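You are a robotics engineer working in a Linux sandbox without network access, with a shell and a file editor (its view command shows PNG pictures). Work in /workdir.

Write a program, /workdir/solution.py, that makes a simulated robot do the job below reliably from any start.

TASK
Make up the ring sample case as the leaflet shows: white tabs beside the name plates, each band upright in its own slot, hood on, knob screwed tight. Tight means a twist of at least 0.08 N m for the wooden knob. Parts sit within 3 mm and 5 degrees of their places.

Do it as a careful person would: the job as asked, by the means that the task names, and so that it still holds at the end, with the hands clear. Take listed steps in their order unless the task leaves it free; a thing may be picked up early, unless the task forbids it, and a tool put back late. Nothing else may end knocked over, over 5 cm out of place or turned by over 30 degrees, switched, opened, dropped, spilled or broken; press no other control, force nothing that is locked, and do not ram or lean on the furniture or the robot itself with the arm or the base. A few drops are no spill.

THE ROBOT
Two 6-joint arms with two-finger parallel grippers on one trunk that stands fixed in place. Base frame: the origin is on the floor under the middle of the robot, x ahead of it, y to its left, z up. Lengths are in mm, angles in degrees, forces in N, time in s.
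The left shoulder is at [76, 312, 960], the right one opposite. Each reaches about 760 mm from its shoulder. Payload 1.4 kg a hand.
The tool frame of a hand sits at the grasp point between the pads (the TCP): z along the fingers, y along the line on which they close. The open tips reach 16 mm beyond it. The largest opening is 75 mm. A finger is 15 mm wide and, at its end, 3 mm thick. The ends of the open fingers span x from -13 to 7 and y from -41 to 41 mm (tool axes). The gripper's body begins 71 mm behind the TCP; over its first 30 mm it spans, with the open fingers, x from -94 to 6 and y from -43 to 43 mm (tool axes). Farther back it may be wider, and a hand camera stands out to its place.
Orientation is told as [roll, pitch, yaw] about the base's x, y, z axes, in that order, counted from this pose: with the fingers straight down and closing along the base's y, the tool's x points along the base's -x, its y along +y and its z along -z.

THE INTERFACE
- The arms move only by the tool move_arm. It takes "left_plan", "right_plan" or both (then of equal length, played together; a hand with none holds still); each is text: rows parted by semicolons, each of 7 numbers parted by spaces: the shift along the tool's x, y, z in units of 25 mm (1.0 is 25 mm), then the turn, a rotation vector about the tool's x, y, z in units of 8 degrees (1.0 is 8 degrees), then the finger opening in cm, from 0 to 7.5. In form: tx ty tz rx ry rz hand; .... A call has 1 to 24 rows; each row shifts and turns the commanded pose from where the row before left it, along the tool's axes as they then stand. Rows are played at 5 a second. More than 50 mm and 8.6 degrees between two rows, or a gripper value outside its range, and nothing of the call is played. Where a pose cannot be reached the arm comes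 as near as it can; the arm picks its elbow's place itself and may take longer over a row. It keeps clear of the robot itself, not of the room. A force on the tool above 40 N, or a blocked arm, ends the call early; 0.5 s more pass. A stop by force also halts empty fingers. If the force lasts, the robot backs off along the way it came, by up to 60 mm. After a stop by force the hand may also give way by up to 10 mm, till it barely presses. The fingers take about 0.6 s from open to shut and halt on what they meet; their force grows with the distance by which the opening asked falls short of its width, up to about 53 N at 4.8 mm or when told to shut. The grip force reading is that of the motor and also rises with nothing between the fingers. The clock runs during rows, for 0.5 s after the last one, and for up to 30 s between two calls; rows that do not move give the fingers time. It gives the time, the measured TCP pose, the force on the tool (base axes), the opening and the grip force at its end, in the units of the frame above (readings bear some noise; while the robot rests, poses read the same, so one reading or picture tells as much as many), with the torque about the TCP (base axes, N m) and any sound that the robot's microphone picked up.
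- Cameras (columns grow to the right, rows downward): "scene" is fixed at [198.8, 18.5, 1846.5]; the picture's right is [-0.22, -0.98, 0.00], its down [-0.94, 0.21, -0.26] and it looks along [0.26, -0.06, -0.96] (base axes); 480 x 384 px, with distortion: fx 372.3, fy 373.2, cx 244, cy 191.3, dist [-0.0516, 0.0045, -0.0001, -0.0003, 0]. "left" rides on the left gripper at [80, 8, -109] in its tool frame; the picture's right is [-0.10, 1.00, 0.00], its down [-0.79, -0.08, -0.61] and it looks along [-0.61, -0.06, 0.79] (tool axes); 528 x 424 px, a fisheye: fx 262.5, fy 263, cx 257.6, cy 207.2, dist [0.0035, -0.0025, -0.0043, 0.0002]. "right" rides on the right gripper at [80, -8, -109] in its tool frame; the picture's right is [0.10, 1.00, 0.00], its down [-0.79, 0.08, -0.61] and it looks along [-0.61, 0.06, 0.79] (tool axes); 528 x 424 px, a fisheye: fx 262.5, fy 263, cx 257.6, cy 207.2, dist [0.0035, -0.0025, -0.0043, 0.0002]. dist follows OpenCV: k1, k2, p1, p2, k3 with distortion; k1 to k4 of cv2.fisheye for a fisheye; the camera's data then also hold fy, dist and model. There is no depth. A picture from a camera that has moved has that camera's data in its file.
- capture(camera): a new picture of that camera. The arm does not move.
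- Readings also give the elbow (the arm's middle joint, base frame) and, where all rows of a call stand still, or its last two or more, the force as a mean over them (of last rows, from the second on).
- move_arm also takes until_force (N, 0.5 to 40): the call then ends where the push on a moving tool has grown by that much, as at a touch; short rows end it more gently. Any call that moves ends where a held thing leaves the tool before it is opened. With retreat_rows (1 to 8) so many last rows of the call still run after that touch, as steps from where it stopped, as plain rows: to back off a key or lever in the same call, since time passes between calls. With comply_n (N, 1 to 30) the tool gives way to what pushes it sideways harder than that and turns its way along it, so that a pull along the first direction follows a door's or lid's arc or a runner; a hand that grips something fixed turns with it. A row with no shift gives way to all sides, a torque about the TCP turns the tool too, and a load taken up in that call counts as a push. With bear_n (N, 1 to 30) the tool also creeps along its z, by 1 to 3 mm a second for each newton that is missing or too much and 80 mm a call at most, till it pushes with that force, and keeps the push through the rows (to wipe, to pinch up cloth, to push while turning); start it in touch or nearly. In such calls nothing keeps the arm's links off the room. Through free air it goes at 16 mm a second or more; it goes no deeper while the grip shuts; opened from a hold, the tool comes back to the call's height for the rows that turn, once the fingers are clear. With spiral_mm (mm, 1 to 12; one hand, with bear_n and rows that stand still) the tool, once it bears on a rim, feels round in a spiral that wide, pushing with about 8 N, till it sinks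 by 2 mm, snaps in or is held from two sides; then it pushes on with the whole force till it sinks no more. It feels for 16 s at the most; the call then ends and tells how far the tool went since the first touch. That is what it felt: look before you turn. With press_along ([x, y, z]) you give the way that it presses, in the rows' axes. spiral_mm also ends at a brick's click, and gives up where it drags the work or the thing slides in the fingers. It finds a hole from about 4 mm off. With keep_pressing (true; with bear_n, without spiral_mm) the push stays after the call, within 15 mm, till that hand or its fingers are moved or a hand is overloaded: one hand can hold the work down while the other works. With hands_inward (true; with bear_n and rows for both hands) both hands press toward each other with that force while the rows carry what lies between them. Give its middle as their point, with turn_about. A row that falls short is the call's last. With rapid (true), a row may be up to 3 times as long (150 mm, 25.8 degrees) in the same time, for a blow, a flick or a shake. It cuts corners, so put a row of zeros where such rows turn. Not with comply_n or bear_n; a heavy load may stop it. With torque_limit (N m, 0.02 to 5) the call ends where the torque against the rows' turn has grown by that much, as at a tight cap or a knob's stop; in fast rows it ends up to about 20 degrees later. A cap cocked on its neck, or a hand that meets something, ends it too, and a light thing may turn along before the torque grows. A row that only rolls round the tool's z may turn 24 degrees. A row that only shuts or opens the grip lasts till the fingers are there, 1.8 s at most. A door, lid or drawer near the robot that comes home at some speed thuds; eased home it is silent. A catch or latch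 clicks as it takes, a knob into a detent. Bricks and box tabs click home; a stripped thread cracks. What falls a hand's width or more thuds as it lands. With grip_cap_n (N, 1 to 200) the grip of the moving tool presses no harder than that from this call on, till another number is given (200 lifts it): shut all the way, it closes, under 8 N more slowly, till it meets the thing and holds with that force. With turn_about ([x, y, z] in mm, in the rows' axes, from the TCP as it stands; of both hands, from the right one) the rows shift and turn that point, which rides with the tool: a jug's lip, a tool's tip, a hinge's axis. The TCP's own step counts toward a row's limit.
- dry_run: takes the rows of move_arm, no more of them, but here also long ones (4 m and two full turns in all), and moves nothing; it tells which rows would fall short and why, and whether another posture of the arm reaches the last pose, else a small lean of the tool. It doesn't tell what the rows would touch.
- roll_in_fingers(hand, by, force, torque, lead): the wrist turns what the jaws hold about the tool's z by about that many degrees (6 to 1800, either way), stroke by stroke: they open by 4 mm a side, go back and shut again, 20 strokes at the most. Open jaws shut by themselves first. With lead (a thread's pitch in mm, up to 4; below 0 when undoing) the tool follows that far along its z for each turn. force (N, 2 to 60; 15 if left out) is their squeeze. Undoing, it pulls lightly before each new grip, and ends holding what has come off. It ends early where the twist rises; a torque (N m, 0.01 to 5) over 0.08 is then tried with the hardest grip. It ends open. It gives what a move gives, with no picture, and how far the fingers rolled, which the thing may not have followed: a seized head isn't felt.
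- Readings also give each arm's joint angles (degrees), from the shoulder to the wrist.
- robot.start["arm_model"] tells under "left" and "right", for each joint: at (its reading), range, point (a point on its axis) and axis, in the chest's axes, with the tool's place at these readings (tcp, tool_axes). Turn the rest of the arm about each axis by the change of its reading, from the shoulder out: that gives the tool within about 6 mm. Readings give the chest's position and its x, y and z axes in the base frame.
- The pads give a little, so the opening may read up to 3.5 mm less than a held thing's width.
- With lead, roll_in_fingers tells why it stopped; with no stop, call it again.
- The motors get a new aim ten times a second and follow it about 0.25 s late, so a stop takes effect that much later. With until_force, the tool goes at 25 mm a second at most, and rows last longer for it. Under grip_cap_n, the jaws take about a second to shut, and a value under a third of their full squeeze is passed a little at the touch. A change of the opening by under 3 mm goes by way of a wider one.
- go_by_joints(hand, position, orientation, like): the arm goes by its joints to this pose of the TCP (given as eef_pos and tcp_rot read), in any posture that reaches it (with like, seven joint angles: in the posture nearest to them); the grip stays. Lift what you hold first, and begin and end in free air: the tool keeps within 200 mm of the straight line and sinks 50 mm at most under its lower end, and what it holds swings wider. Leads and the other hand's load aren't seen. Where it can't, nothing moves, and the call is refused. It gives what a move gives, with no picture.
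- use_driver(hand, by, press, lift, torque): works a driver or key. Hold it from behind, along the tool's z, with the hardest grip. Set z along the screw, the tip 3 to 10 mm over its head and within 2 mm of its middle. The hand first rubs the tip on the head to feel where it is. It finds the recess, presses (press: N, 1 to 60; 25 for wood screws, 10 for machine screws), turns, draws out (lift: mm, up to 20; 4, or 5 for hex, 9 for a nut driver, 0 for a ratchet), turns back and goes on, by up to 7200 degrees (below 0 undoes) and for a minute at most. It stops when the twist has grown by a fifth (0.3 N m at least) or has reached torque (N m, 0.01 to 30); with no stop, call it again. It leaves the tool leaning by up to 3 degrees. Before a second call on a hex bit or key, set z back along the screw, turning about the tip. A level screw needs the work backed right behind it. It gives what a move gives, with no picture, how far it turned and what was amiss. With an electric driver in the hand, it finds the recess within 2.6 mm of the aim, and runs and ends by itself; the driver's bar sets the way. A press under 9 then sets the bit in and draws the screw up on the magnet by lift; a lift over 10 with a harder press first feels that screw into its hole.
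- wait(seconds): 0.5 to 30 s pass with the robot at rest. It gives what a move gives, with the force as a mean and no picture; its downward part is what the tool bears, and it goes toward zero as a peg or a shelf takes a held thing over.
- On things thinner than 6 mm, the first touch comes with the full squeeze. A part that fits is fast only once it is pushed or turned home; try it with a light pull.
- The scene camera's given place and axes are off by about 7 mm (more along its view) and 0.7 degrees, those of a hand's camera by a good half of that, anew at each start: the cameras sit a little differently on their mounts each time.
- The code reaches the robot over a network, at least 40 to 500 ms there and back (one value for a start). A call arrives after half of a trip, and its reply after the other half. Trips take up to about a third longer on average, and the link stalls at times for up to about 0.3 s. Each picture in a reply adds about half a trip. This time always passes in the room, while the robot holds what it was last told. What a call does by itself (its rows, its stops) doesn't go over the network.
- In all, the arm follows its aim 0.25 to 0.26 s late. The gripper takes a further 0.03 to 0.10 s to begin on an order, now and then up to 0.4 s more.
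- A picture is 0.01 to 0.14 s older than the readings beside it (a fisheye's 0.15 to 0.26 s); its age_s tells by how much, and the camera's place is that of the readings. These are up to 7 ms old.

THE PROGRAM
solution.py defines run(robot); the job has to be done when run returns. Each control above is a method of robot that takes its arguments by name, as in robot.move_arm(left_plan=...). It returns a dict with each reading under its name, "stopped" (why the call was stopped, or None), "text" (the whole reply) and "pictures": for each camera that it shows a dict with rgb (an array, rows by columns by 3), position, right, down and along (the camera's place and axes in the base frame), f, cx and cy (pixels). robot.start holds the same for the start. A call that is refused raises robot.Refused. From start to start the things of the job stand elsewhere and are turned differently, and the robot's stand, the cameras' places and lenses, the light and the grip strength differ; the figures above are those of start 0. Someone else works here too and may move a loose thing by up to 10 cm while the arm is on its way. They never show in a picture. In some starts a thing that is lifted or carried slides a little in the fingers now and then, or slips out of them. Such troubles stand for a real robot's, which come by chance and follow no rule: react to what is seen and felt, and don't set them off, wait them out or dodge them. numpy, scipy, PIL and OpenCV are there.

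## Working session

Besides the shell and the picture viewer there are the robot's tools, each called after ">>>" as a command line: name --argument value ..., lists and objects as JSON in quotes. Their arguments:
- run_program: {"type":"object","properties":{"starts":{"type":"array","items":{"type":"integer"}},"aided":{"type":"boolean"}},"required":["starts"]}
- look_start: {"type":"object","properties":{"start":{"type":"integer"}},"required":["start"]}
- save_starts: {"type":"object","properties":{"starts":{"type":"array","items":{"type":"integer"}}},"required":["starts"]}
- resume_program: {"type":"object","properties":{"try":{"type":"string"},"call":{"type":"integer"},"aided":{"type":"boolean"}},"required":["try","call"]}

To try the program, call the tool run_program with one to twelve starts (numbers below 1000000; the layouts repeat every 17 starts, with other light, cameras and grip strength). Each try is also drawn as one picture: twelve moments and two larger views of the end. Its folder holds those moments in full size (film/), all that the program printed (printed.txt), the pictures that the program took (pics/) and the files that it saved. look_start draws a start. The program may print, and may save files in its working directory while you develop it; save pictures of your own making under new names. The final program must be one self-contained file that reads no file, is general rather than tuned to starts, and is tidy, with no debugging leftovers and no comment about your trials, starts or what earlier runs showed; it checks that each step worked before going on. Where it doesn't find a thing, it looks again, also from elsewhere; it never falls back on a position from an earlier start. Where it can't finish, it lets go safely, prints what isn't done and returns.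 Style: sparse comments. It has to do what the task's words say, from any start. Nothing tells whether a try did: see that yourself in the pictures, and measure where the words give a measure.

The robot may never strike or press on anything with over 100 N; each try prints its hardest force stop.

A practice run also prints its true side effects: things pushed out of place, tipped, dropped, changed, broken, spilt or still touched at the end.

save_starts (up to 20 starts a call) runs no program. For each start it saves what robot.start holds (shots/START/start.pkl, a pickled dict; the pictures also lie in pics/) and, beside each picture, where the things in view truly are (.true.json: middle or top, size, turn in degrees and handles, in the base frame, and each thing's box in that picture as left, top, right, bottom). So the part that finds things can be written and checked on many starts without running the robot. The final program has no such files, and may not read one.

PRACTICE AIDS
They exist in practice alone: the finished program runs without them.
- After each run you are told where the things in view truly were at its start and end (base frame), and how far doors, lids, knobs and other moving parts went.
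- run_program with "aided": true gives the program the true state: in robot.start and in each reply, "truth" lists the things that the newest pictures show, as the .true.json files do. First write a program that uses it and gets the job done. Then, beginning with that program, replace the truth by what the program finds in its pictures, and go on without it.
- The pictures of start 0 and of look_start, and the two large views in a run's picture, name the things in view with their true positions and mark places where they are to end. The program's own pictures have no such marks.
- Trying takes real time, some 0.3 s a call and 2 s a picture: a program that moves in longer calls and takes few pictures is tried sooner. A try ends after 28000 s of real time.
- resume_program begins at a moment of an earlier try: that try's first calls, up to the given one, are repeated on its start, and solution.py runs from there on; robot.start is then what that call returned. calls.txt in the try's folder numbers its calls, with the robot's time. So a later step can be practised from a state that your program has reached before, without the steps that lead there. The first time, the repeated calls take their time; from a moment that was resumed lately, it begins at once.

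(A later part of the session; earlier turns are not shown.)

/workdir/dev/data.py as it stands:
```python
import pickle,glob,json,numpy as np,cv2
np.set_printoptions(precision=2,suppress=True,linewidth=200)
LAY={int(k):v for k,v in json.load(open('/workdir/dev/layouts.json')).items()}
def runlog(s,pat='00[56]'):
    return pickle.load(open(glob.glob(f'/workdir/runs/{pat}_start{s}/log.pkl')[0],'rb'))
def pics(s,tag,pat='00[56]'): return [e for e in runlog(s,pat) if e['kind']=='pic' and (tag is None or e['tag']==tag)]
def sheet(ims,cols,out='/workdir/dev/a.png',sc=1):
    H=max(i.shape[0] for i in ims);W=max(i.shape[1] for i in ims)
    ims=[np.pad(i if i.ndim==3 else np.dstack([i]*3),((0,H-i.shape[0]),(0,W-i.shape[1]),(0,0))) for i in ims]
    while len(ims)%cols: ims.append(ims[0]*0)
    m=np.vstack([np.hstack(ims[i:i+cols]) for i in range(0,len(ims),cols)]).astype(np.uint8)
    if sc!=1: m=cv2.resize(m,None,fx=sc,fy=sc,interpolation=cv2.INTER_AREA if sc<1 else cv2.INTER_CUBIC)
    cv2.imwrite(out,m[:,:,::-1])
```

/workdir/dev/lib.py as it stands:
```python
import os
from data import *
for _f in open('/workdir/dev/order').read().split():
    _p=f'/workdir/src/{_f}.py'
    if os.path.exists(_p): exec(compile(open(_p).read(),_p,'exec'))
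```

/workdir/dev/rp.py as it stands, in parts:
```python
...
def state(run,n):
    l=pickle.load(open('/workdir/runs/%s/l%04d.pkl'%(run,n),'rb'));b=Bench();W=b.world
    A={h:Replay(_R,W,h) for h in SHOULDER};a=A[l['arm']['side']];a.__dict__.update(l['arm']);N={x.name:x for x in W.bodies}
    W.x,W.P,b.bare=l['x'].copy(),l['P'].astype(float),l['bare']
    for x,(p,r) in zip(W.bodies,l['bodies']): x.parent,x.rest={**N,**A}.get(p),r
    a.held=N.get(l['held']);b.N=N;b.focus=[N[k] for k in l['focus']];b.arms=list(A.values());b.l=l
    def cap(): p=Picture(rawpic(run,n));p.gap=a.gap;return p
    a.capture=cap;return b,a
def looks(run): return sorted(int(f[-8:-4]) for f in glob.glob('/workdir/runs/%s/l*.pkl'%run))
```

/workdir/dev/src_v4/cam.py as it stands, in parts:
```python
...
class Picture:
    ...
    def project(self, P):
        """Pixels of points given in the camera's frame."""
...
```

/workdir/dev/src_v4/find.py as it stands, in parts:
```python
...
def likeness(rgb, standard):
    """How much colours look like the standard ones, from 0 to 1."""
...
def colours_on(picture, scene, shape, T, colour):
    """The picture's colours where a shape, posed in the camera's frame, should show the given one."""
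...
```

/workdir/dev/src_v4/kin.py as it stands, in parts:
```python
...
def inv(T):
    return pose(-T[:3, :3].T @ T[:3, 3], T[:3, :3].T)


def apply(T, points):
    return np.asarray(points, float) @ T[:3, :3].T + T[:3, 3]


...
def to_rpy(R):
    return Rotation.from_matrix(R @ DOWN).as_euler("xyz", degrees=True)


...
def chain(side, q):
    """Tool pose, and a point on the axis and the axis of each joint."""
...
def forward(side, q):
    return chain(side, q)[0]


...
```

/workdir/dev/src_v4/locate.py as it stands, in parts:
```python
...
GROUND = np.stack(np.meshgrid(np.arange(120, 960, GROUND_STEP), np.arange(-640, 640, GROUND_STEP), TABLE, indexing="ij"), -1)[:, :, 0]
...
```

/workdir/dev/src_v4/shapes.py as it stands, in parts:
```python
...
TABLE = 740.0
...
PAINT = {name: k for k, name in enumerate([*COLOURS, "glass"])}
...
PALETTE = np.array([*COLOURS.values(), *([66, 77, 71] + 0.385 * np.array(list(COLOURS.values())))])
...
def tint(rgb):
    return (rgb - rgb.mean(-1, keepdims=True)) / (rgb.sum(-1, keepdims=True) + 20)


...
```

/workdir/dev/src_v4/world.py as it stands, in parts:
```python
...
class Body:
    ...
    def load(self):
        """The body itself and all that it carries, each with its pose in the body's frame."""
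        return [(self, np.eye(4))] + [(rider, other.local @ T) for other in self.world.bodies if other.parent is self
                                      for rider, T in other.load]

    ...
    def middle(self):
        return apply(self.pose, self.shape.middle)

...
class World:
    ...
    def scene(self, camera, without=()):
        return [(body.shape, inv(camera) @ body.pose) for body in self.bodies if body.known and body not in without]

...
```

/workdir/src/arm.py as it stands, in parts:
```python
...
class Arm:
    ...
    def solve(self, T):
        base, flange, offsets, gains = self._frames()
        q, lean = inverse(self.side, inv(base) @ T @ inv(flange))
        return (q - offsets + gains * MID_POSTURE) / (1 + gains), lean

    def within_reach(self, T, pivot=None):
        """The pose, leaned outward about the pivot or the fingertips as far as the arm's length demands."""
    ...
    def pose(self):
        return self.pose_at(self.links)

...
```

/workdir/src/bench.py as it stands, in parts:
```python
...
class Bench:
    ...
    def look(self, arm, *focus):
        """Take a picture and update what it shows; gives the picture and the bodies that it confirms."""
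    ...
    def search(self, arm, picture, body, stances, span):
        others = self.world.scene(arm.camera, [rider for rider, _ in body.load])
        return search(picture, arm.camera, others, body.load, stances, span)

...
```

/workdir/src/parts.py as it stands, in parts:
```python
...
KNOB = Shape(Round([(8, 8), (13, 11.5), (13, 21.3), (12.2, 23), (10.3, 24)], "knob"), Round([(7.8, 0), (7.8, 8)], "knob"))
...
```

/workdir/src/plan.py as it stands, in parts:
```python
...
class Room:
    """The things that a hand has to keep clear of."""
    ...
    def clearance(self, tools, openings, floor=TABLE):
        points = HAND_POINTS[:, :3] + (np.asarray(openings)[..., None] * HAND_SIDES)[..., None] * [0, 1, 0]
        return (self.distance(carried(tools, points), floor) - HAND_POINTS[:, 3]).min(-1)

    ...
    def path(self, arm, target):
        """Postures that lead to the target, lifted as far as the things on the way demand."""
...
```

View /workdir/dev/a.png

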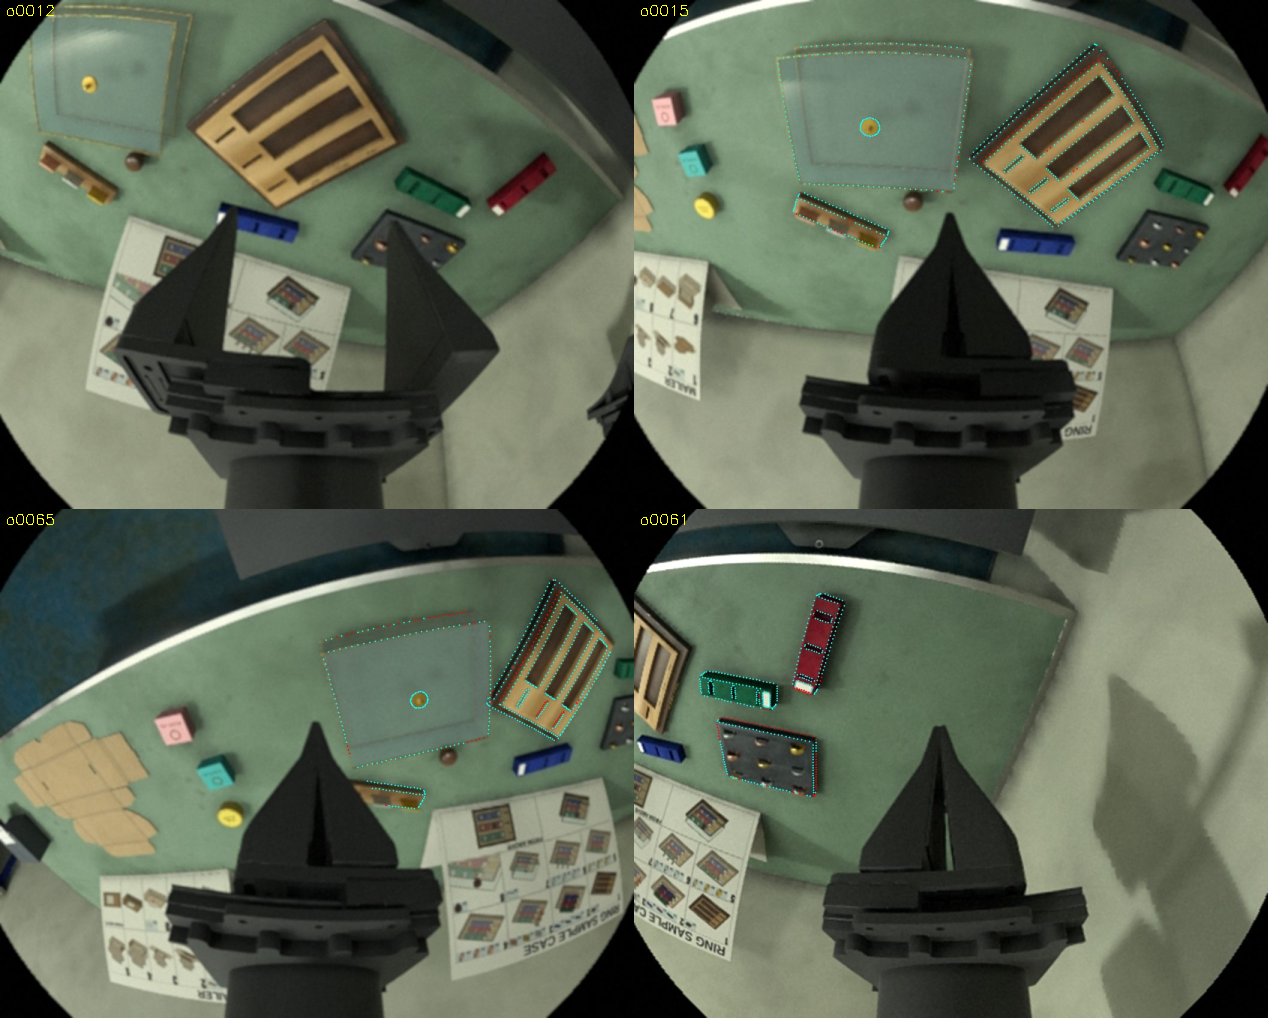

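View /workdir/runs/030_start100/film.png

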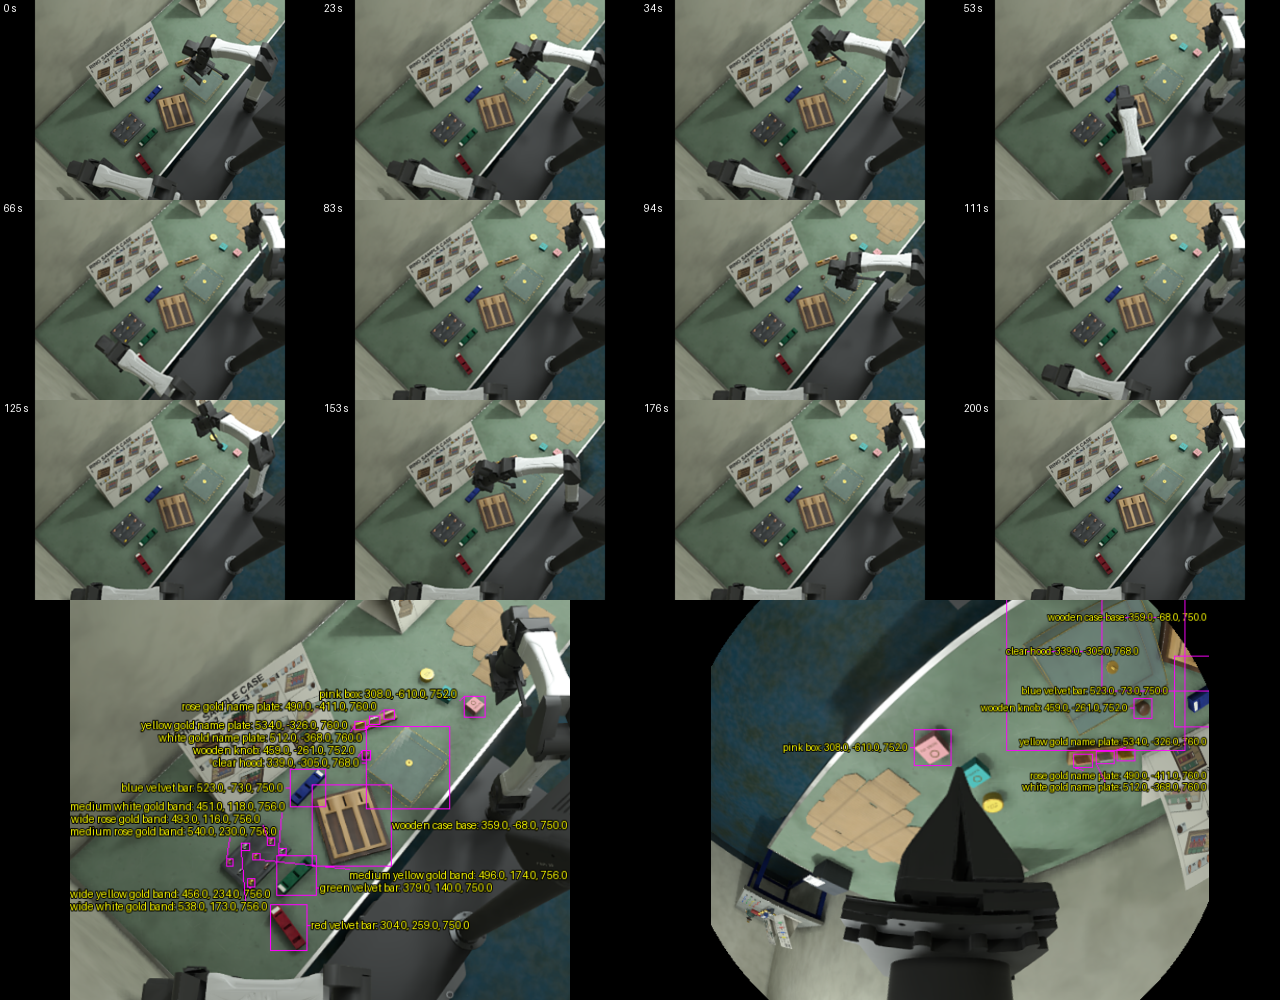

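```bash
cd /workdir/dev; cat > w1.py <<'E'
from rp import *
seen={}
for d in sorted(glob.glob('/workdir/runs/0[23]*'),reverse=True):
    run=os.path.basename(d);s=int(run.split('start')[1]);ns=looks(run)
    if s%17 in seen or len(ns)<10 or ns[0]>20: continue
    try: b,a=state(run,ns[9])
    except Exception as e: continue
    t=b.table;rows=t[(GROUND[:,0,0]>260)&(GROUND[:,0,0]<500)]
    ym=np.median([GROUND[0,:,1][r].max() for r in rows if r.any()])
    cols=t[:,(GROUND[0,:,1]>250)&(GROUND[0,:,1]<450)].T
    j=json.load(open(d+'/pics/000_left.json'))
    seen[s%17]=(run,ym,np.median([GROUND[:,0,0][r].min() for r in cols if r.any()]),np.max([GROUND[:,0,0][r].max() for r in cols if r.any()]),np.round(j['position']))
for k in sorted(seen): print(k,*seen[k])
E
OMP_NUM_THREADS=1 python w1.py; grep -l "leant" ../runs/0[23]*/out.txt; python - <<'E'
import pickle,glob,numpy as np
for f in sorted(glob.glob('/workdir/shots/*/start.pkl'),key=lambda f:int(f.split('/')[-2]))[:40]:
    s=pickle.load(open(f,'rb'));n=int(f.split('/')[-2]);print(n,n%17,s['left_eef_pos'],s['left_joint angles'][0],s['right_joint angles'][0],end=' | ')
E
```

```text
0 030_start102 624.0 336.0 944.0 [ 178.  480. 1090.]
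1 030_start103 592.0 272.0 936.0 [ 196.  452. 1124.]
2 030_start104 576.0 168.0 840.0 [ 178.  473. 1066.]
3 030_start105 584.0 264.0 936.0 [ 195.  456. 1066.]
4 030_start106 624.0 312.0 944.0 [ 190.  465. 1068.]
5 030_start107 624.0 200.0 888.0 [ 177.  482. 1123.]
6 028_start91 624.0 176.0 832.0 [ 165.  599. 1068.]
7 030_start109 624.0 160.0 664.0 [ 217.  160. 1103.]
8 028_start93 624.0 256.0 936.0 [ 193.  582. 1068.]
9 030_start111 576.0 248.0 944.0 [ 203.  442. 1067.]
10 022_start95 592.0 248.0 920.0 [ 183.  469. 1127.]
11 030_start113 624.0 272.0 936.0 [ 218.  558. 1068.]
12 028_start97 592.0 208.0 888.0 [ 232.  119. 1091.]
13 028_start98 592.0 224.0 888.0 [ 196.  455. 1098.]
14 030_start99 592.0 192.0 840.0 [ 191.  462. 1066.]
15 030_start100 544.0 224.0 880.0 [ 208.  431. 1120.]
16 030_start101 624.0 216.0 912.0 [ 179.  473. 1067.]
../runs/029_start98/out.txt
../runs/030_start100/out.txt
0 0 [256.1, 474.1, 956.3] -35.6 -31.2 | 1 1 [275.7, 445.5, 956.6] -29.4 18.5 | 2 2 [260.1, 470.0, 994.2] -34.9 31.7 | 3 3 [271.1, 448.5, 956.4] -30.0 30.8 | 4 4 [268.7, 453.8, 995.0] -31.2 30.6 | 5 5 [255.6, 475.7, 1008.5] -36.1 31.9 | 6 6 [301.7, 308.8, 1006.8] -1.5 49.7 | 7 7 [336.3, 208.3, 958.5] 16.1 42.4 | 8 8 [224.9, 504.9, 1021.1] -44.5 46.1 | 9 9 [279.0, 434.1, 978.1] -26.8 27.5 | 10 10 [262.2, 464.9, 956.0] -33.6 20.2 | 11 11 [299.0, 551.8, 957.6] -41.5 44.7 | 12 12 [309.8, 124.7, 958.9] 31.1 30.2 | 13 13 [274.5, 447.4, 1009.4] -29.5 15.0 | 14 14 [319.8, 87.8, 959.1] 34.6 19.9 | 15 15 [287.4, 425.3, 956.3] -24.6 26.7 | 16 16 [262.0, 470.1, 1000.2] -34.6 34.1 | 
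```

```bash
cd /workdir; sed -n 60,144p src/kin.py; grep -n "PALETTE\|PAINT\|SHINY" src/shapes.py | head; sed -n 1,40p src/shapes.py
```

```text
def first(items):
    return items[0]


def wrap(a):
    return (a + 180.0) % 360.0 - 180.0


def heading(T):
    return np.degrees(np.arctan2(T[1, 0], T[0, 0]))


def shifted(T, d):
    return pose(T[:3, 3] + d, T[:3, :3])


def raised(T, height):
    return shifted(T, [0, 0, height])


def about(point, R):
    return pose(point - R @ point, R)


DOWN = np.diag([-1.0, 1.0, -1.0])
UP = np.array([0.0, 0.0, 1.0])


def from_rpy(rpy):
    return rz(rpy[2]) @ ry(rpy[1]) @ rx(rpy[0]) @ DOWN


def to_rpy(R):
    return Rotation.from_matrix(R @ DOWN).as_euler("xyz", degrees=True)


# -------------------------------------------------------------- kinematics
# Joint vectors here have the same sense on both arms: slew, shoulder, elbow,
# wrist pitch, wrist lean, wrist roll.

SHOULDER = {"left": np.array([60.0, 300.0, 960.0]), "right": np.array([60.0, -300.0, 960.0])}
JOINT_SIGN = {"left": np.array([-1, 1, 1, 1, 1, 1]), "right": np.array([1, 1, 1, 1, -1, -1])}
JOINT_ZERO = np.array([0, 0, 0, 0, 90, 0])
Q_MIN = np.array([-140.0, -80, 15, -85, -85, -116])
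Q_MAX = np.array([140.0, 115, 170, 85, 85, 116])
UPPER_ARM, FOREARM, WRIST, STRETCH = 264.0, float(np.hypot(245, 60)), 74.0, 510.0
FOREARM_BEND = float(np.degrees(np.arctan2(60, 245)))
WRIST_TO_TCP = np.array([-44.0, 0.0, -166.3])


def chain(side, q):
    """Tool pose, and a point on the axis and the axis of each joint."""
    R0 = rz(q[0])
    p1 = SHOULDER[side] + 20 * R0[:, 0]
    p2 = p1 + UPPER_ARM * (R0 @ ry(q[1]))[:, 2]
    p3 = p2 + FOREARM * (R0 @ ry(q[1] + q[2] - FOREARM_BEND))[:, 2]
    R3 = R0 @ ry(q[1] + q[2] + q[3] - 180)
    p4 = p3 - WRIST * R3[:, 2]
    R5 = R3 @ rx(q[4]) @ rz(q[5])
    points = np.array([SHOULDER[side], p1, p2, p3, p4, p4])
    axes = np.array([UP, R0[:, 1], R0[:, 1], R0[:, 1], R3[:, 0], R5[:, 2]])
    return pose(p4 + R5 @ WRIST_TO_TCP, R5 @ DOWN), points, axes


def forward(side, q):
    return chain(side, q)[0]


def inverse(side, T):
    """Elbow-up joint vectors of tool poses, and about how many degrees of outward lean each lacks."""
    R5 = T[..., :3, :3] @ DOWN
    x, y, z = np.moveaxis(T[..., :3, 3] - R5 @ WRIST_TO_TCP - SHOULDER[side], -1, 0)
    slew = np.arctan2(y, x)
    c, s = np.cos(slew)[..., None], np.sin(slew)[..., None]
    ahead, across = c * R5[..., 0, :] + s * R5[..., 1, :], c * R5[..., 1, :] - s * R5[..., 0, :]
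    pitch, roll = np.arctan2(ahead[..., 2], R5[..., 2, 2]), np.arctan2(across[..., 0], across[..., 1])
    r, h = np.hypot(x, y) - 20 + WRIST * np.sin(pitch), z + WRIST * np.cos(pitch)
    bend = np.arccos(np.clip((r * r + h * h - UPPER_ARM ** 2 - FOREARM ** 2) / (2 * UPPER_ARM * FOREARM), -1, 0.99))
    shoulder = np.arctan2(r, h) - np.arctan2(FOREARM * np.sin(bend), UPPER_ARM + FOREARM * np.cos(bend))
    elbow = bend + np.radians(FOREARM_BEND)
    q = np.degrees(np.stack([slew, shoulder, elbow, pitch + np.pi - shoulder - elbow,
                             np.arcsin(np.clip(-across[..., 2], -1, 1)), roll], -1))
    return q, np.maximum((np.hypot(r, h) - STRETCH) / 4.4, (q[..., 3] - Q_MAX[3]) / 2)
11:PAINT = {name: k for k, name in enumerate([*COLOURS, "glass"])}
12:VEILED = PAINT["glass"]
13:PALETTE = np.array([*COLOURS.values(), *([66, 77, 71] + 0.385 * np.array(list(COLOURS.values())))])
14:SHINY = [PAINT[metal] for metal in ("rose", "yellow", "white")]
55:        paint = np.full(len(rays), PAINT[self.colour])
62:            paint[k] = np.where(level[k], PAINT[floor_colour], PAINT[wall_colour])
87:        return distance, np.full(len(rays), PAINT[self.colour]), np.full(len(rays), 0.85)
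120:    return distance, paint, PALETTE[paint] * shade[:, None]
133:    return PALETTE[0] / np.median(colours[colours[:, 1] >= np.percentile(colours[:, 1], 35)], 0)
162:            plain = crease | (paint == PAINT["hollow"]).any(0)


# ------------------------------------------------------- colours and shapes
# Colours hold for pictures that are balanced on the table's colour.

TABLE = 740.0
COLOURS = {"table": (100, 122, 96), "deck": (180, 150, 94), "walnut": (76, 62, 43), "slot": (56, 44, 26),
           "green": (24, 85, 53), "red": (110, 25, 33), "blue": (24, 38, 95), "tab": (205, 205, 182),
           "hollow": (8, 10, 10), "rack": (55, 59, 55), "strip": (128, 99, 58), "rose": (195, 130, 95),
           "yellow": (165, 132, 38), "white": (160, 163, 150), "knob": (76, 58, 40), "brass": (165, 136, 52)}
PAINT = {name: k for k, name in enumerate([*COLOURS, "glass"])}
VEILED = PAINT["glass"]
PALETTE = np.array([*COLOURS.values(), *([66, 77, 71] + 0.385 * np.array(list(COLOURS.values())))])
SHINY = [PAINT[metal] for metal in ("rose", "yellow", "white")]
SIDE_SHADE = 0.55
HAZE, THROUGH_GLASS = np.array([66.0, 74, 68]), 0.12


def tint(rgb):
    return (rgb - rgb.mean(-1, keepdims=True)) / (rgb.sum(-1, keepdims=True) + 20)


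class Block:
    """A box with pockets (x0, x1, y0, y1, floor height, floor colour, wall colour) in its top."""

    def __init__(self, lo, hi, colour, pockets=()):
        self.lo, self.hi = np.array(lo, float), np.array(hi, float)
        self.colour, self.pockets = colour, pockets
        self.vertices = corners(lo, hi)

        def loop(x0, x1, y0, y1, z):
            c = [(x0, y0, z), (x1, y0, z), (x1, y1, z), (x0, y1, z)]
            return [(c[k], c[(k + 1) % 4]) for k in range(4)]

        top, foot = (loop(lo[0], hi[0], lo[1], hi[1], z) for z in (hi[2], lo[2]))
        rims = [s for pocket in pockets for s in loop(*pocket[:4], hi[2])]
        segments = np.array(top + rims + foot + [(a[0], b[0]) for a, b in zip(top, foot)], float)
        counts = [max(1, round(np.linalg.norm(b - a) ** 0.7 / 1.3) - 1) for a, b in segments]
        t = np.concatenate([(np.arange(n) + 1) / (n + 1) for n in counts])
        index = np.repeat(np.arange(len(segments)), counts)
```

```bash
cd /workdir/dev; cat > w2.py <<'E'
from rp import *
import lib
print(chain('left',np.array([45,0,100,75,0,0.]))[1][3:5], forward('left',np.array([45,0,100,75,0,0.]))[:3,3])
M=pickle.load(open('/workdir/runs/030_start100/moves.pkl','rb'))
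for m in M:
    if m['n'] in (47,62,63,69,70): print(m['n'],m['q'],chain('left',m['q'])[1][3:5,1])
ims=[]
for n in (15,18,65,54,79):
    b,a=state('030_start100',n);p,_=b.look(a)
    k=b.knob
    print(n,b.search(a,p,k,[pose([*a.pose[:2,3]+[80,0],TABLE])],380)[0], end=' ')
    s,T=b.search(a,p,k,[pose([*(b.hood.middle[:2]+[120,44]),TABLE])],20);print(s,T[:2,3])
    rgb=colours_on(p,b.world.scene(a.camera),KNOB,inv(a.camera)@T,'knob');print(np.median(rgb,0),np.round(tint(np.median(rgb,0))*1000),np.round(tint(PALETTE[PAINT['knob']])*1000),likeness(rgb,PALETTE[PAINT['knob']]).mean(),a.gain*100)
    c=p.project(apply(inv(a.camera),T[:3,3])).astype(int)
    ims.append(cv2.resize(np.clip(p.rgb[c[1]-25:c[1]+25,c[0]-25:c[0]+25,::-1],0,255),None,fx=5,fy=5,interpolation=cv2.INTER_NEAREST))
cv2.imwrite('a.png',np.hstack(ims))
E
OMP_NUM_THREADS=1 python w2.py; grep -h "seek knob" ../runs/0[23][0-9]_*/out.txt | awk '{print $3,$4,$5}' | head -70 | tr '\n' ';'
```

```text
[[ 252.1  492.1 1240.5]
 [ 256.7  496.7 1166.8]] [235.9 475.9 997.3]
62 [ 39.3  -0.6 100.4  79.6  -0.1   0.1] [470.3 470.8]
63 [-26.6  -2.8 107.9  78.1   0.5   5.6] [183.8 185.7]
69 [-44.9   0.3  99.9  75.3   0.1  -0.2] [107.1 103.1]
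70 [11.  16.6 90.  37.  -0.4 -4. ] [366.2 374.5]
15 0.07629817378682505 0.07788438540606153 [ 476.6 -263.6]
[93.8 75.9 56.3] [ 75.   2. -77.] [ 93.   0. -93.] 0.3685695692866945 [108.9 107.5  96.8]
18 0.17482578491091494 0.17394599276770187 [ 477.1 -262.7]
[86.  70.5 51.3] [ 73.   5. -79.] [ 93.   0. -93.] 0.4153658829984308 [110.2 108.7  98. ]
65 0.1852763733644979 0.11850675917775026 [ 475.9 -251.8]
[88.  72.1 53.2] [ 72.   4. -77.] [ 93.   0. -93.] 0.38558361787271805 [101.6 100.7  90.5]
54 0.17325569394543144 0.1143203503411724 [ 473.7 -254.7]
[87.1 72.6 53.3] [ 69.   7. -76.] [ 93.   0. -93.] 0.35131589308290107 [103.  102.4  91.9]
79 -0.3225335983905382 0.11098076228606366 [ 500.1 -235. ]
[ 99.3 121.2  95.1] [-18.  48. -30.] [ 93.   0. -93.] 0.005113263879747224 [111.8 109.8  99.1]
True 0.42 [0.72];True 0.41 [0.86];True 0.37 [0.89];True 0.38 [0.88];True 0.31 [0.93];True 0.35 [0.9];True 0.31 [0.88];True 0.24 [0.72];False 0.27 [0.0];True 0.40 [0.82];True 0.36 [0.9];True 0.47 [0.93];False 0.27 [0.0];False 0.24 [0.0];False 0.23 [0.0];False 0.27 [0.0];False 0.23 [0.0];False 0.24 [0.0];True 0.28 [0.91];True 0.35 [0.93];False 0.42 [0.29];False 0.32 [0.39];False 0.26 [0.23];False 0.30 [0.19];False 0.44 [0.26];False 0.26 [0.0];False 0.25 [0.0];False 0.41 [0.22];False 0.37 [0.23];False 0.39 [0.39];True 0.29 [0.59];False 0.29 [0.21];False 0.31 [0.23];False 0.31 [0.22];False 0.30 [0.23];False 0.29 [0.22];False 0.44 [0.32];False 0.29 [0.25];True 0.35 [0.94];True 0.39 [0.75];True 0.55 [0.83];True 0.39 [0.87];True 0.40 [0.93];True 0.45 [0.92];True 0.39 [0.93];True 0.28 [0.83];True 0.32 [0.94];False 0.22 [0.0];False 0.26 [0.14];False 0.26 [0.0];False 0.27 [0.0];False 0.27 [0.0];False 0.23 [0.0];False 0.27 [0.09];False 0.24 [0.0];False 0.23 [0.0];False 0.27 [0.0];False 0.27 [0.12];False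 0.26 [0.09];False 0.24 [0.0];True 0.42 [0.75];True 0.27 [0.83];False 0.23 [0.42];True 0.43 [0.93];True 0.36 [0.79];True 0.33 [0.87];False 0.22 [0.0];True 0.41 [0.91];True 0.47 [0.79];True 0.35 [0.92];Traceback (most recent call last):
  File "/workdir/dev/w2.py", line 15, in <module>
    ims.append(cv2.resize(np.clip(p.rgb[c[1]-25:c[1]+25,c[0]-25:c[0]+25,::-1],0,255),None,fx=5,fy=5,interpolation=cv2.INTER_NEAREST))
               ~~~~~~~~~~^^^^^^^^^^^^^^^^^^^^^^^^^^^^^^^^^^^^^^^^^^^^^^^^^^^^^^^^^^^^^^^^^^^^^^^^^^^^^^^^^^^^^^^^^^^^^^^^^^^^^^^^^^^
cv2.error: OpenCV(4.12.0) /io/opencv/modules/imgproc/src/resize.cpp:4208: error: (-215:Assertion failed) !ssize.empty() in function 'resize'
```

View /workdir/dev/a.png

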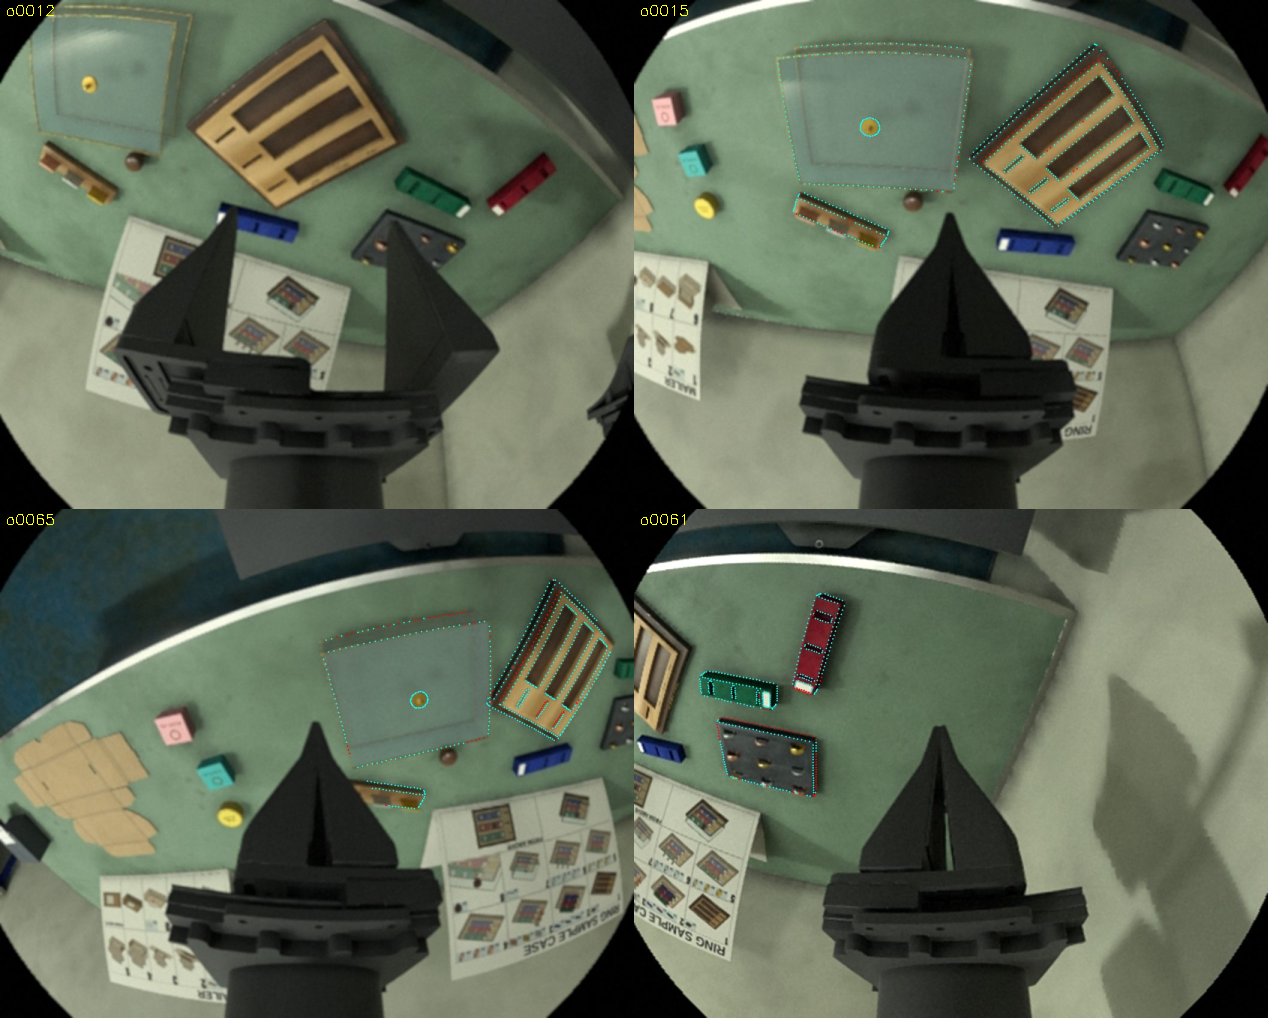

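```bash
cd /workdir; grep -v "^   #\|seek" runs/030_start102/out.txt | sed -n 9,60p | cut -c1-150; echo ...; tail -22 runs/030_start102/out.txt | cut -c1-150; grep -h "plan" runs/021_start68/out.txt runs/022_start85/out.txt | grep -m3 "15.5\|DETOUR"
```

```text
===== green bar call 43 t 68 cpu 18
  slide [ 50.    0.  -88.5] [-56.4 -20.5   0. ]
 look 46 l corr [-0.1  1.3  1.3] rack:0.36 gbar:0.69
  -- recover green bar call 53 t 96 cpu 24
 look 56 l corr [-0.9 -0.6 -0.5] rack:0.49
   pose 1 [772.6 321.1 750. ] up [0. 0. 1.] clarity 0.89 
 look 59 l corr [-0.  -0.8 -0.3] rack:0.36
 look 63 l corr [-1.1 -0.8 -0.1] rack:0.47
   pose 2 [771.9 320.6 750. ] up [0. 0. 1.] clarity 0.93 
 look 66 l corr [0. 0. 0.] 
   pose 3 [772.2 320.6 750. ] up [0. 0. 1.] clarity 0.96 
  slide [ 50.    0.  -88.3] [-56.4 -20.5   0. ]
 look 69 l corr [0.5 0.6 1.2] rack:0.28 gbar:0.73
  -- recover green bar call 74 t 154 cpu 41
 look 77 l corr [-0.  -0.5  0.2] rack:0.54
   pose 1 [772.2 320.4 750. ] up [0. 0. 1.] clarity 0.90 
 look 80 l corr [-0.  -0.7 -0.3] rack:0.29
 look 84 l corr [-0.7  0.6 -0.5] rack:0.48
   pose 2 [773.2 320.9 750. ] up [0. 0. 1.] clarity 0.96 
 look 87 l corr [0. 0. 0.] 
   pose 3 [773.4 321.  750. ] up [0. 0. 1.] clarity 0.98 
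  slide [ 50.    0.  -88.3] [-56.4 -20.5   0. ]
 look 90 l corr [0.8 0.5 1.3] rack:0.30 gbar:0.75
  -- recover green bar call 95 t 213 cpu 58
 look 98 l corr [ 0.2 -0.3  0.1] rack:0.48
   pose 1 [772.1 321.2 750. ] up [0. 0. 1.] clarity 0.89 
 look 101 l corr [0. 0. 0.] rack:0.22
 look 105 l corr [-0.3 -0.8 -0.2] rack:0.49
   pose 2 [771.7 320.9 750. ] up [0. 0. 1.] clarity 0.95 
 look 108 l corr [0. 0. 0.] 
   pose 3 [771.9 321.5 750. ] up [0. 0. 1.] clarity 0.96 
  slide [ 50.   -0.  -88.3] [-56.4 -20.5   0. ]
 look 111 l corr [0.5 0.5 1. ] rack:0.31 gbar:0.68
  -- recover green bar call 116 t 272 cpu 75
 look 119 l corr [ 0.1 -0.2 -0. ] rack:0.46
   pose 1 [772.5 321.6 750. ] up [0. 0. 1.] clarity 0.90 
   resync moved [-0.  -0.3  1.2 -0.3 -0.   0.1]
 look 122 l corr [-0.4 -0.5 -0.5] rack:0.34
 look 126 l corr [-0.2 -0.4 -0.5] rack:0.45
   pose 2 [772.8 320.7 750. ] up [0. 0. 1.] clarity 0.95 
 look 129 l corr [0. 0. 0.] 
   pose 3 [772.1 321.8 750. ] up [0. 0. 1.] clarity 0.97 
  slide [ 50.    0.  -88.2] [-56.4 -20.5   0. ]
 look 132 l corr [0.8 0.4 0.8] rack:0.33 gbar:0.73
  -- recover green bar call 137 t 332 cpu 93
 look 140 l corr [ 0.2 -0.3  0.3] rack:0.43
   pose 1 [771.8 321.3 750. ] up [0. 0. 1.] clarity 0.89 
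 look 143 l corr [-0.2 -0.5 -0.3] rack:0.32
 look 147 l corr [-0.5 -0.5 -1.1] rack:0.45
   pose 2 [771.9 320.6 750. ] up [0. 0. 1.] clarity 0.95 
 look 150 l corr [0. 0. 0.] 
   pose 3 [771.5 321.2 750. ] up [0. 0. 1.] clarity 0.97 
...
 look 325 l corr [-0.3  0.1  0.2] rack:0.37
   pose 2 [667.1 297.6 750. ] up [0. 0. 1.] clarity 0.90 
 look 328 l corr [1.2 0.3 0.9] rack:0.32
   pose 3 [666.7 297.5 750. ] up [0. 0. 1.] clarity 0.92 
  plan left w 15.5 DETOUR at [666.7 297.5 750. ] rpy [  0. -35.   9.] lean -7.4 room 10.6 cpu 6
 look 331 l corr [ 0.3 -2.1 -0.3] gbar:0.69
 look 334 l corr [-0.1  0.1  0.3] gbar:0.66
   grip 14.8 20.7 q [ 5.3 63.2 61.9 23.4  3.9  5.8]
  stop [512. 152. 740.] up [0. 0. 1.] rpy [  0.  -35.3 -83. ]
 look 340 l corr [ 0.4  0.7 -0.1] base:0.45 gbar:0.63 held [-0.2 -1.  -0.5  0.6 -0.4  0.1] gap 14.4
 look 342 l corr [-0.3  0.7  0.2] gbar:0.54 held [-0.2 -1.1 -0.5  0.6 -0.4  0.1] gap 14.4
 look 347 l corr [0.1 0.6 0.9] gbar:0.62
  plan left w 30 direct at [506.4 151.8 750.9] rpy [  0.  -35.    8.1] lean -34.3 room 10.5 cpu 0
 look 350 l corr [-1.6  1.9  0.2] base:0.51 rack:0.46 gbar:0.74 bbar:0.74
 look 353 l corr [-0.2  1.3  0.7] base:0.36 gbar:0.61 bbar:0.62
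   grip 29.5 22.3 q [-21.6  40.2 106.8   6.1  17.8  27.7]
Stopped: the green bar could not be put in its place. Not done: green bar, red bar, blue bar, white gold plate, yellow gold plate, rose gold plate, wi
  stop [352.  32. 740.] up [0. 0. 1.] rpy [  0. -35. -93.]
 look 361 l corr [-0.9  1.1  0.1] base:0.62 gbar:0.72 held [ 0.6 -0.2 -0.1  0.2 -0.   0.1] gap 29.5
 look 363 l corr [-0.8 -0.1  0.3] base:0.46 gbar:0.76 held [ 0.4 -0.2 -0.1  0.2  0.   0.1] gap 29.5
 look 370 l corr [0.7 0.8 0.6] base:0.55 gbar:0.78
END 372 cpu 268
  plan 368 left w 15.5 at [769.  322.7 750. ] rpy [ -0.  -45.   14.3] lean 5.9 x 52 stop (array([536., 144., 740.]), 20)
  plan left w 15.5 DETOUR at [771.6 319.7 750. ] rpy [ -0. -45.  13.] lean 6.8 room -0.0 cpu 3
```

```bash
cd /workdir/dev; cat > w3.py <<'E'
from rp import *
for run in ('030_start102','022_start85','021_start68','030_start103'):
    b,a=state(run,looks(run)[8]);p=b.bars['white'];room=Room(b,p);a=b.arms[0];K=p.kind
    print(run,p.middle)
    T=p.pose@K.tools;q,lean=a.solve(T)
    for k in np.argsort(lean)[:5]:
        W=a.within_reach(T[k])
        print('  w',K.widths[k],to_rpy(T[k][:3,:3]),'lean %.1f'%lean[k],'room %.1f'%room.clearance(T[k],K.widths[k]+8),to_rpy(W[:3,:3]),'room %.1f'%room.clearance(W,K.widths[k]+8),a.solve(W)[0])
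E
OMP_NUM_THREADS=1 python w3.py; grep -A8 "plan left w 15.5" ../runs/022_start85/out.txt | head -14 | cut -c1-160; grep -B1 -A3 -m1 "plan" ../runs/030_start103/out.txt | cut -c1-160
```

```text
030_start102 [772.2 319.1 750. ]
  w 15.5 [   0.    40.  -166.3] lean -2.6 room -4.4 [   0.    40.  -166.3] room -4.4 [   4.9   78.7   45.1   19.6    8.3 -170.3]
  w 15.5 [   0.    35.  -166.3] lean 0.2 room 4.8 [   0.    35.2 -166.2] room 4.5 [   5.1   82.9   32.7   32.5    7.5 -169.9]
  w 15.5 [ -0.  -50.   13.7] lean 3.4 room -3.6 [ -1.1 -54.5  14.6] room -8.5 [ 5.4 82.8 32.7 14.2  9.1  8.1]
  w 15.5 [   0.    30.  -166.3] lean 3.5 room 11.0 [   0.8   34.6 -165.8] room 3.6 [   5.2   82.7   32.7   33.2    6.9 -169.6]
  w 15.5 [ -0.  -45.   13.7] lean 7.1 room 8.8 [ -2.1 -53.9  15.4] room -7.3 [ 5.6 82.6 32.7 14.9  8.5  8.5]
022_start85 [771.6 319.7 750. ]
  w 15.5 [   0.   40. -167.] lean -2.7 room -4.1 [   0.   40. -167.] room -4.1 [   5.3   78.4   45.2   19.1    7.5 -171.4]
  w 15.5 [   0.   35. -167.] lean 0.1 room 5.9 [   0.    35.2 -166.9] room 5.5 [   5.4   82.7   32.7   32.2    6.7 -171.1]
  w 15.5 [   0.   30. -167.] lean 3.5 room 12.4 [   0.7   34.6 -166.6] room 5.5 [   5.5   82.5   32.7   32.9    6.1 -170.8]
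  w 15.5 [ -0. -50.  13.] lean 3.5 room -4.3 [ -1.  -54.6  13.8] room -10.3 [ 5.7 82.6 32.7 13.7  8.3  7.2]
  w 15.5 [ -0. -45.  13.] lean 7.3 room 8.5 [ -1.9 -54.   14.5] room -8.9 [ 5.8 82.4 32.7 14.4  7.8  7.6]
021_start68 [769.  322.7 750. ]
  w 15.5 [   0.    40.  -165.7] lean -3.3 room -4.4 [   0.    40.  -165.7] room -4.4 [   4.9   77.2   47.3   18.3    8.2 -170.4]
  w 15.5 [   0.    35.  -165.7] lean -0.5 room 5.9 [   0.    35.  -165.7] room 5.9 [   5.1   81.1   35.4   31.4    7.4 -170. ]
  w 15.5 [ -0.  -50.   14.3] lean 2.6 room 7.8 [ -0.8 -53.4  14.9] room -1.4 [ 5.4 82.2 32.6 15.3  9.2  8. ]
  w 15.5 [   0.    30.  -165.7] lean 2.9 room 13.0 [   0.6   33.7 -165.4] room 7.7 [   5.2   82.1   32.6   34.5    6.7 -169.7]
  w 15.5 [ -0.  -45.   14.3] lean 6.3 room 13.0 [ -1.9 -52.8  15.7] room -0.0 [ 5.5 82.  32.5 16.1  8.6  8.4]
030_start103 [723.2 248.6 750. ]
  w 30.0 [  0.   40.  136.5] lean -8.0 room 3.6 [  0.   40.  136.5] room 3.6 [  7.9  70.7  60.4  21.8 -28.9 135.5]
  w 30.0 [  0.   40.  136.5] lean -7.8 room 2.0 [  0.   40.  136.5] room 2.0 [  7.8  71.1  60.   21.8 -28.9 135.7]
  w 30.0 [  0.   40.  136.5] lean -7.6 room 0.5 [  0.   40.  136.5] room 0.5 [  7.7  71.5  59.5  21.8 -28.8 135.8]
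  w 30.0 [  0.   35.  136.5] lean -5.7 room 7.8 [  0.   35.  136.5] room 7.8 [  7.1  71.7  54.4  30.4 -25.  134.5]
  w 30.0 [  0.   35.  136.5] lean -5.6 room 6.2 [  0.   35.  136.5] room 6.2 [  7.   72.1  54.   30.4 -25.  134.6]
  plan left w 15.5 DETOUR at [771.6 319.7 750. ] rpy [ -0. -45.  13.] lean 6.8 room -0.0 cpu 3
 look 46 l corr [ 1.3 -3.7  5.9] gbar:0.65
   settle True 5 [-4.4 -1.  -8.8 -0.   1.4  0. ] -> [-1.4 -0.6 -0.7 -0.3 -0.6 -0.3]
 look 54 l corr [0. 0. 0.] 
   seek green bar True 0.51 [0.71, 0.0] [778.2 295.2]
 look 59 l corr [-0.3 -0.  -1. ] gbar:0.71
Trying again: the green bar was not where it had been
Stopped: no hand can take the green bar to its place. Not done: green bar, red bar, blue bar, white gold plate, yellow gold plate, rose gold plate, wide rose go
END 60 cpu 25
===== green bar call 43 t 62 cpu 13
  plan left w 30 DETOUR at [723.2 248.6 750. ] rpy [ -0.  -40.  -43.5] lean 1.5 room 7.8 cpu 6
 look 46 l corr [0.9 4.  3.2] rack:0.42 gbar:0.70
 look 51 l corr [-1.2  1.9 -4.6] rack:0.31 gbar:0.55
   grip 29.5 22.3 q [  1.9  78.3  32.3  38.3 -25.9 -38.3]
```

```bash
cd /workdir; awk '/===== hood/{f=1} f' runs/030_start113/out.txt | grep -v "^   #\| rel \|enc\|settle" | sed 's/corr \[[^]]*\]//' | cut -c1-130 | awk 'NR<=62'
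```

```text
===== hood call 659 t 1262 cpu 134
  plan right w 6 direct at [ 401.1 -215.5  768.5] rpy [ -0.   15.  -34.8] lean -12.6 room 49.2 cpu 0
 look 664 r  base:0.80 gbar:0.30 rbar:0.27 bbar:0.50 hood:0.77 strip:0.86
 look 667 r  base:0.73 hood:0.79 strip:0.88
   grip 4.7 53.2 q [  7.9  44.1  88.1  60.6   6.7 -39.9]
  INJECTED DROP of hood
Trying again: the hood slipped out of the fingers
  -- recover hood call 677 t 1309 cpu 136
 look 680 r  base:0.35 rack:0.56 gbar:0.10 rbar:0.08 bbar:0.10 strip:0.67 knob:0.41
   pose 1 [432.8  13.6 778.4] up [0.  0.1 1. ] clarity 0.35 
 look 683 r  base:0.36 rack:0.55 gbar:0.09 rbar:0.07 bbar:0.11 knob:0.93
 look 687 r  base:0.22 rack:0.66 gbar:0.03 rbar:0.10 bbar:0.29 strip:0.86 knob:0.67
   pose 2 [432.4  11.4 788.7] up [0.1 0.1 1. ] clarity 0.31 
 look 691 r  base:0.12 gbar:0.06 rbar:0.06 bbar:0.09 knob:0.93
   pose 3 [430.3  10.2 787.3] up [0.  0.1 1. ] clarity 0.36 
  plan left w 6 direct at [430.3  10.2 787.3] rpy [  -5.7    2.5 -136.8] lean -6.0 room 21.7 cpu 0
 look 697 l  base:0.65 gbar:0.57 rbar:0.56 bbar:0.44 hood:0.51 strip:0.80
 look 700 l  base:0.60 gbar:0.54 rbar:0.59 bbar:0.41 hood:0.50 strip:0.80
   grip 19.0 52.9 q [-43.4  57.7  56.1  77.    2.7 -91.1]
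Trying again: the fingers felt 20.3 mm instead of the hood
  -- recover hood call 706 t 1383 cpu 149
 look 709 l  base:0.15 rack:0.64 gbar:0.03 rbar:0.07 bbar:0.32 strip:0.87 knob:0.81
   pose 1 [434.8  10.  778.5] up [0.1 0.  1. ] clarity 0.31 
 look 712 l  base:0.33 rack:0.56 gbar:0.08 rbar:0.09 bbar:0.11 strip:0.67 knob:0.50
 look 716 l  base:0.31 gbar:0.03 rbar:0.05 bbar:0.40 strip:0.84 knob:0.84
   pose 2 [428.5  15.3 788.4] up [0.  0.1 1. ] clarity 0.32 
 look 719 l  base:0.21 gbar:0.05 rbar:0.22 bbar:0.23 knob:0.52
   pose 3 [431.3  11.3 788.8] up [-0.   0.1  1. ] clarity 0.35 
  plan left w 6 direct at [431.3  11.3 788.8] rpy [ -0.3  -6.9 -65.7] lean -6.9 room 25.1 cpu 0
 look 722 l  base:0.67 gbar:0.44 rbar:0.57 bbar:0.68 hood:0.60 knob:0.88
 look 725 l  base:0.67 gbar:0.31 rbar:0.51 bbar:0.62 hood:0.54 knob:0.70
   grip 4.7 54.0 q [-38.4  53.1  62.   62.   -2.2 -20.8]
 look 733 l  base:0.69 rack:0.56 gbar:0.47 rbar:0.60 bbar:0.64 knob:0.74 hood:0.73 held [ 0.2  1.1  1.2  0.5 -0.3  0.1] gap 4.7
 look 736 l  base:0.45 gbar:0.52 rbar:0.61 bbar:0.70 hood:0.80 held [ 0.1  1.   1.1  0.4 -0.1  0.1] gap 4.7
 look 738 l  base:0.47 gbar:0.47 rbar:0.62 bbar:0.70 hood:0.81 held [ 0.1  1.   1.1  0.4 -0.   0.1] gap 4.7
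 look 744 l  base:0.53 gbar:0.51 rbar:0.67 bbar:0.77 hood:0.78 held [0.1 0.7 1.1 0.1 0.  0. ] gap 4.7
 look 748 l  base:0.58 rack:0.63 gbar:0.46 rbar:0.64 bbar:0.76 hood:0.74
===== knob call 748 t 1464 cpu 164
  plan left w 26 direct at [573.8  68.3 752. ] rpy [  0.  -25.  -21.2] lean -5.9 room 7.8 cpu 0
 look 751 l  base:0.42 rack:0.26 gbar:0.56 knob:0.68
 look 754 l  base:0.22 rack:0.27 gbar:0.60 knob:0.21
 look 757 l  base:0.37 rack:0.35 gbar:0.61 hood:0.82 knob:0.66
Trying again: the knob was not where it had been
  plan left w 26 direct at [573.6  68.2 752. ] rpy [  0.  -25.  -21.1] lean -5.9 room 7.8 cpu 0
 look 760 l  base:0.37 rack:0.26 gbar:0.63 knob:0.77
 look 763 l  base:0.24 rack:0.26 gbar:0.58 knob:0.20
   resync moved [ 0.  -0.2  1.1 -0.2 -0.   0. ]
 look 766 l  base:0.40 rack:0.36 gbar:0.62 rbar:0.61 hood:0.93 knob:0.67
Trying again: the knob was not where it had been
  plan left w 26 direct at [573.7  67.9 752. ] rpy [  0.  -25.  -21.1] lean -5.8 room 7.8 cpu 0
 look 769 l  base:0.41 rack:0.28 gbar:0.60 knob:0.79
 look 772 l  base:0.24 rack:0.23 gbar:0.63 knob:0.19
   resync moved [ 0.  -0.5  1.1 -0.5  0.  -0. ]
 look 775 l  base:0.38 rack:0.34 gbar:0.59 hood:0.90 knob:0.71
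Trying again: the knob was not where it had been
  plan left w 26 direct at [573.7  67.9 752. ] rpy [  0. -25. -21.] lean -5.9 room 7.8 cpu 0
 look 778 l  base:0.38 rack:0.30 gbar:0.60 knob:0.76
 look 782 l  base:0.22 rack:0.24 gbar:0.62 knob:0.22
   resync moved [ 0.   0.5 -1.1  0.6  0.  -0. ]
 look 785 l  base:0.35 rack:0.38 gbar:0.63 hood:0.92 knob:0.68
Trying again: the knob was not where it had been
  plan left w 26 direct at [573.9  67.7 752. ] rpy [ -0.  -25.  -20.8] lean -5.8 room 7.8 cpu 0
```

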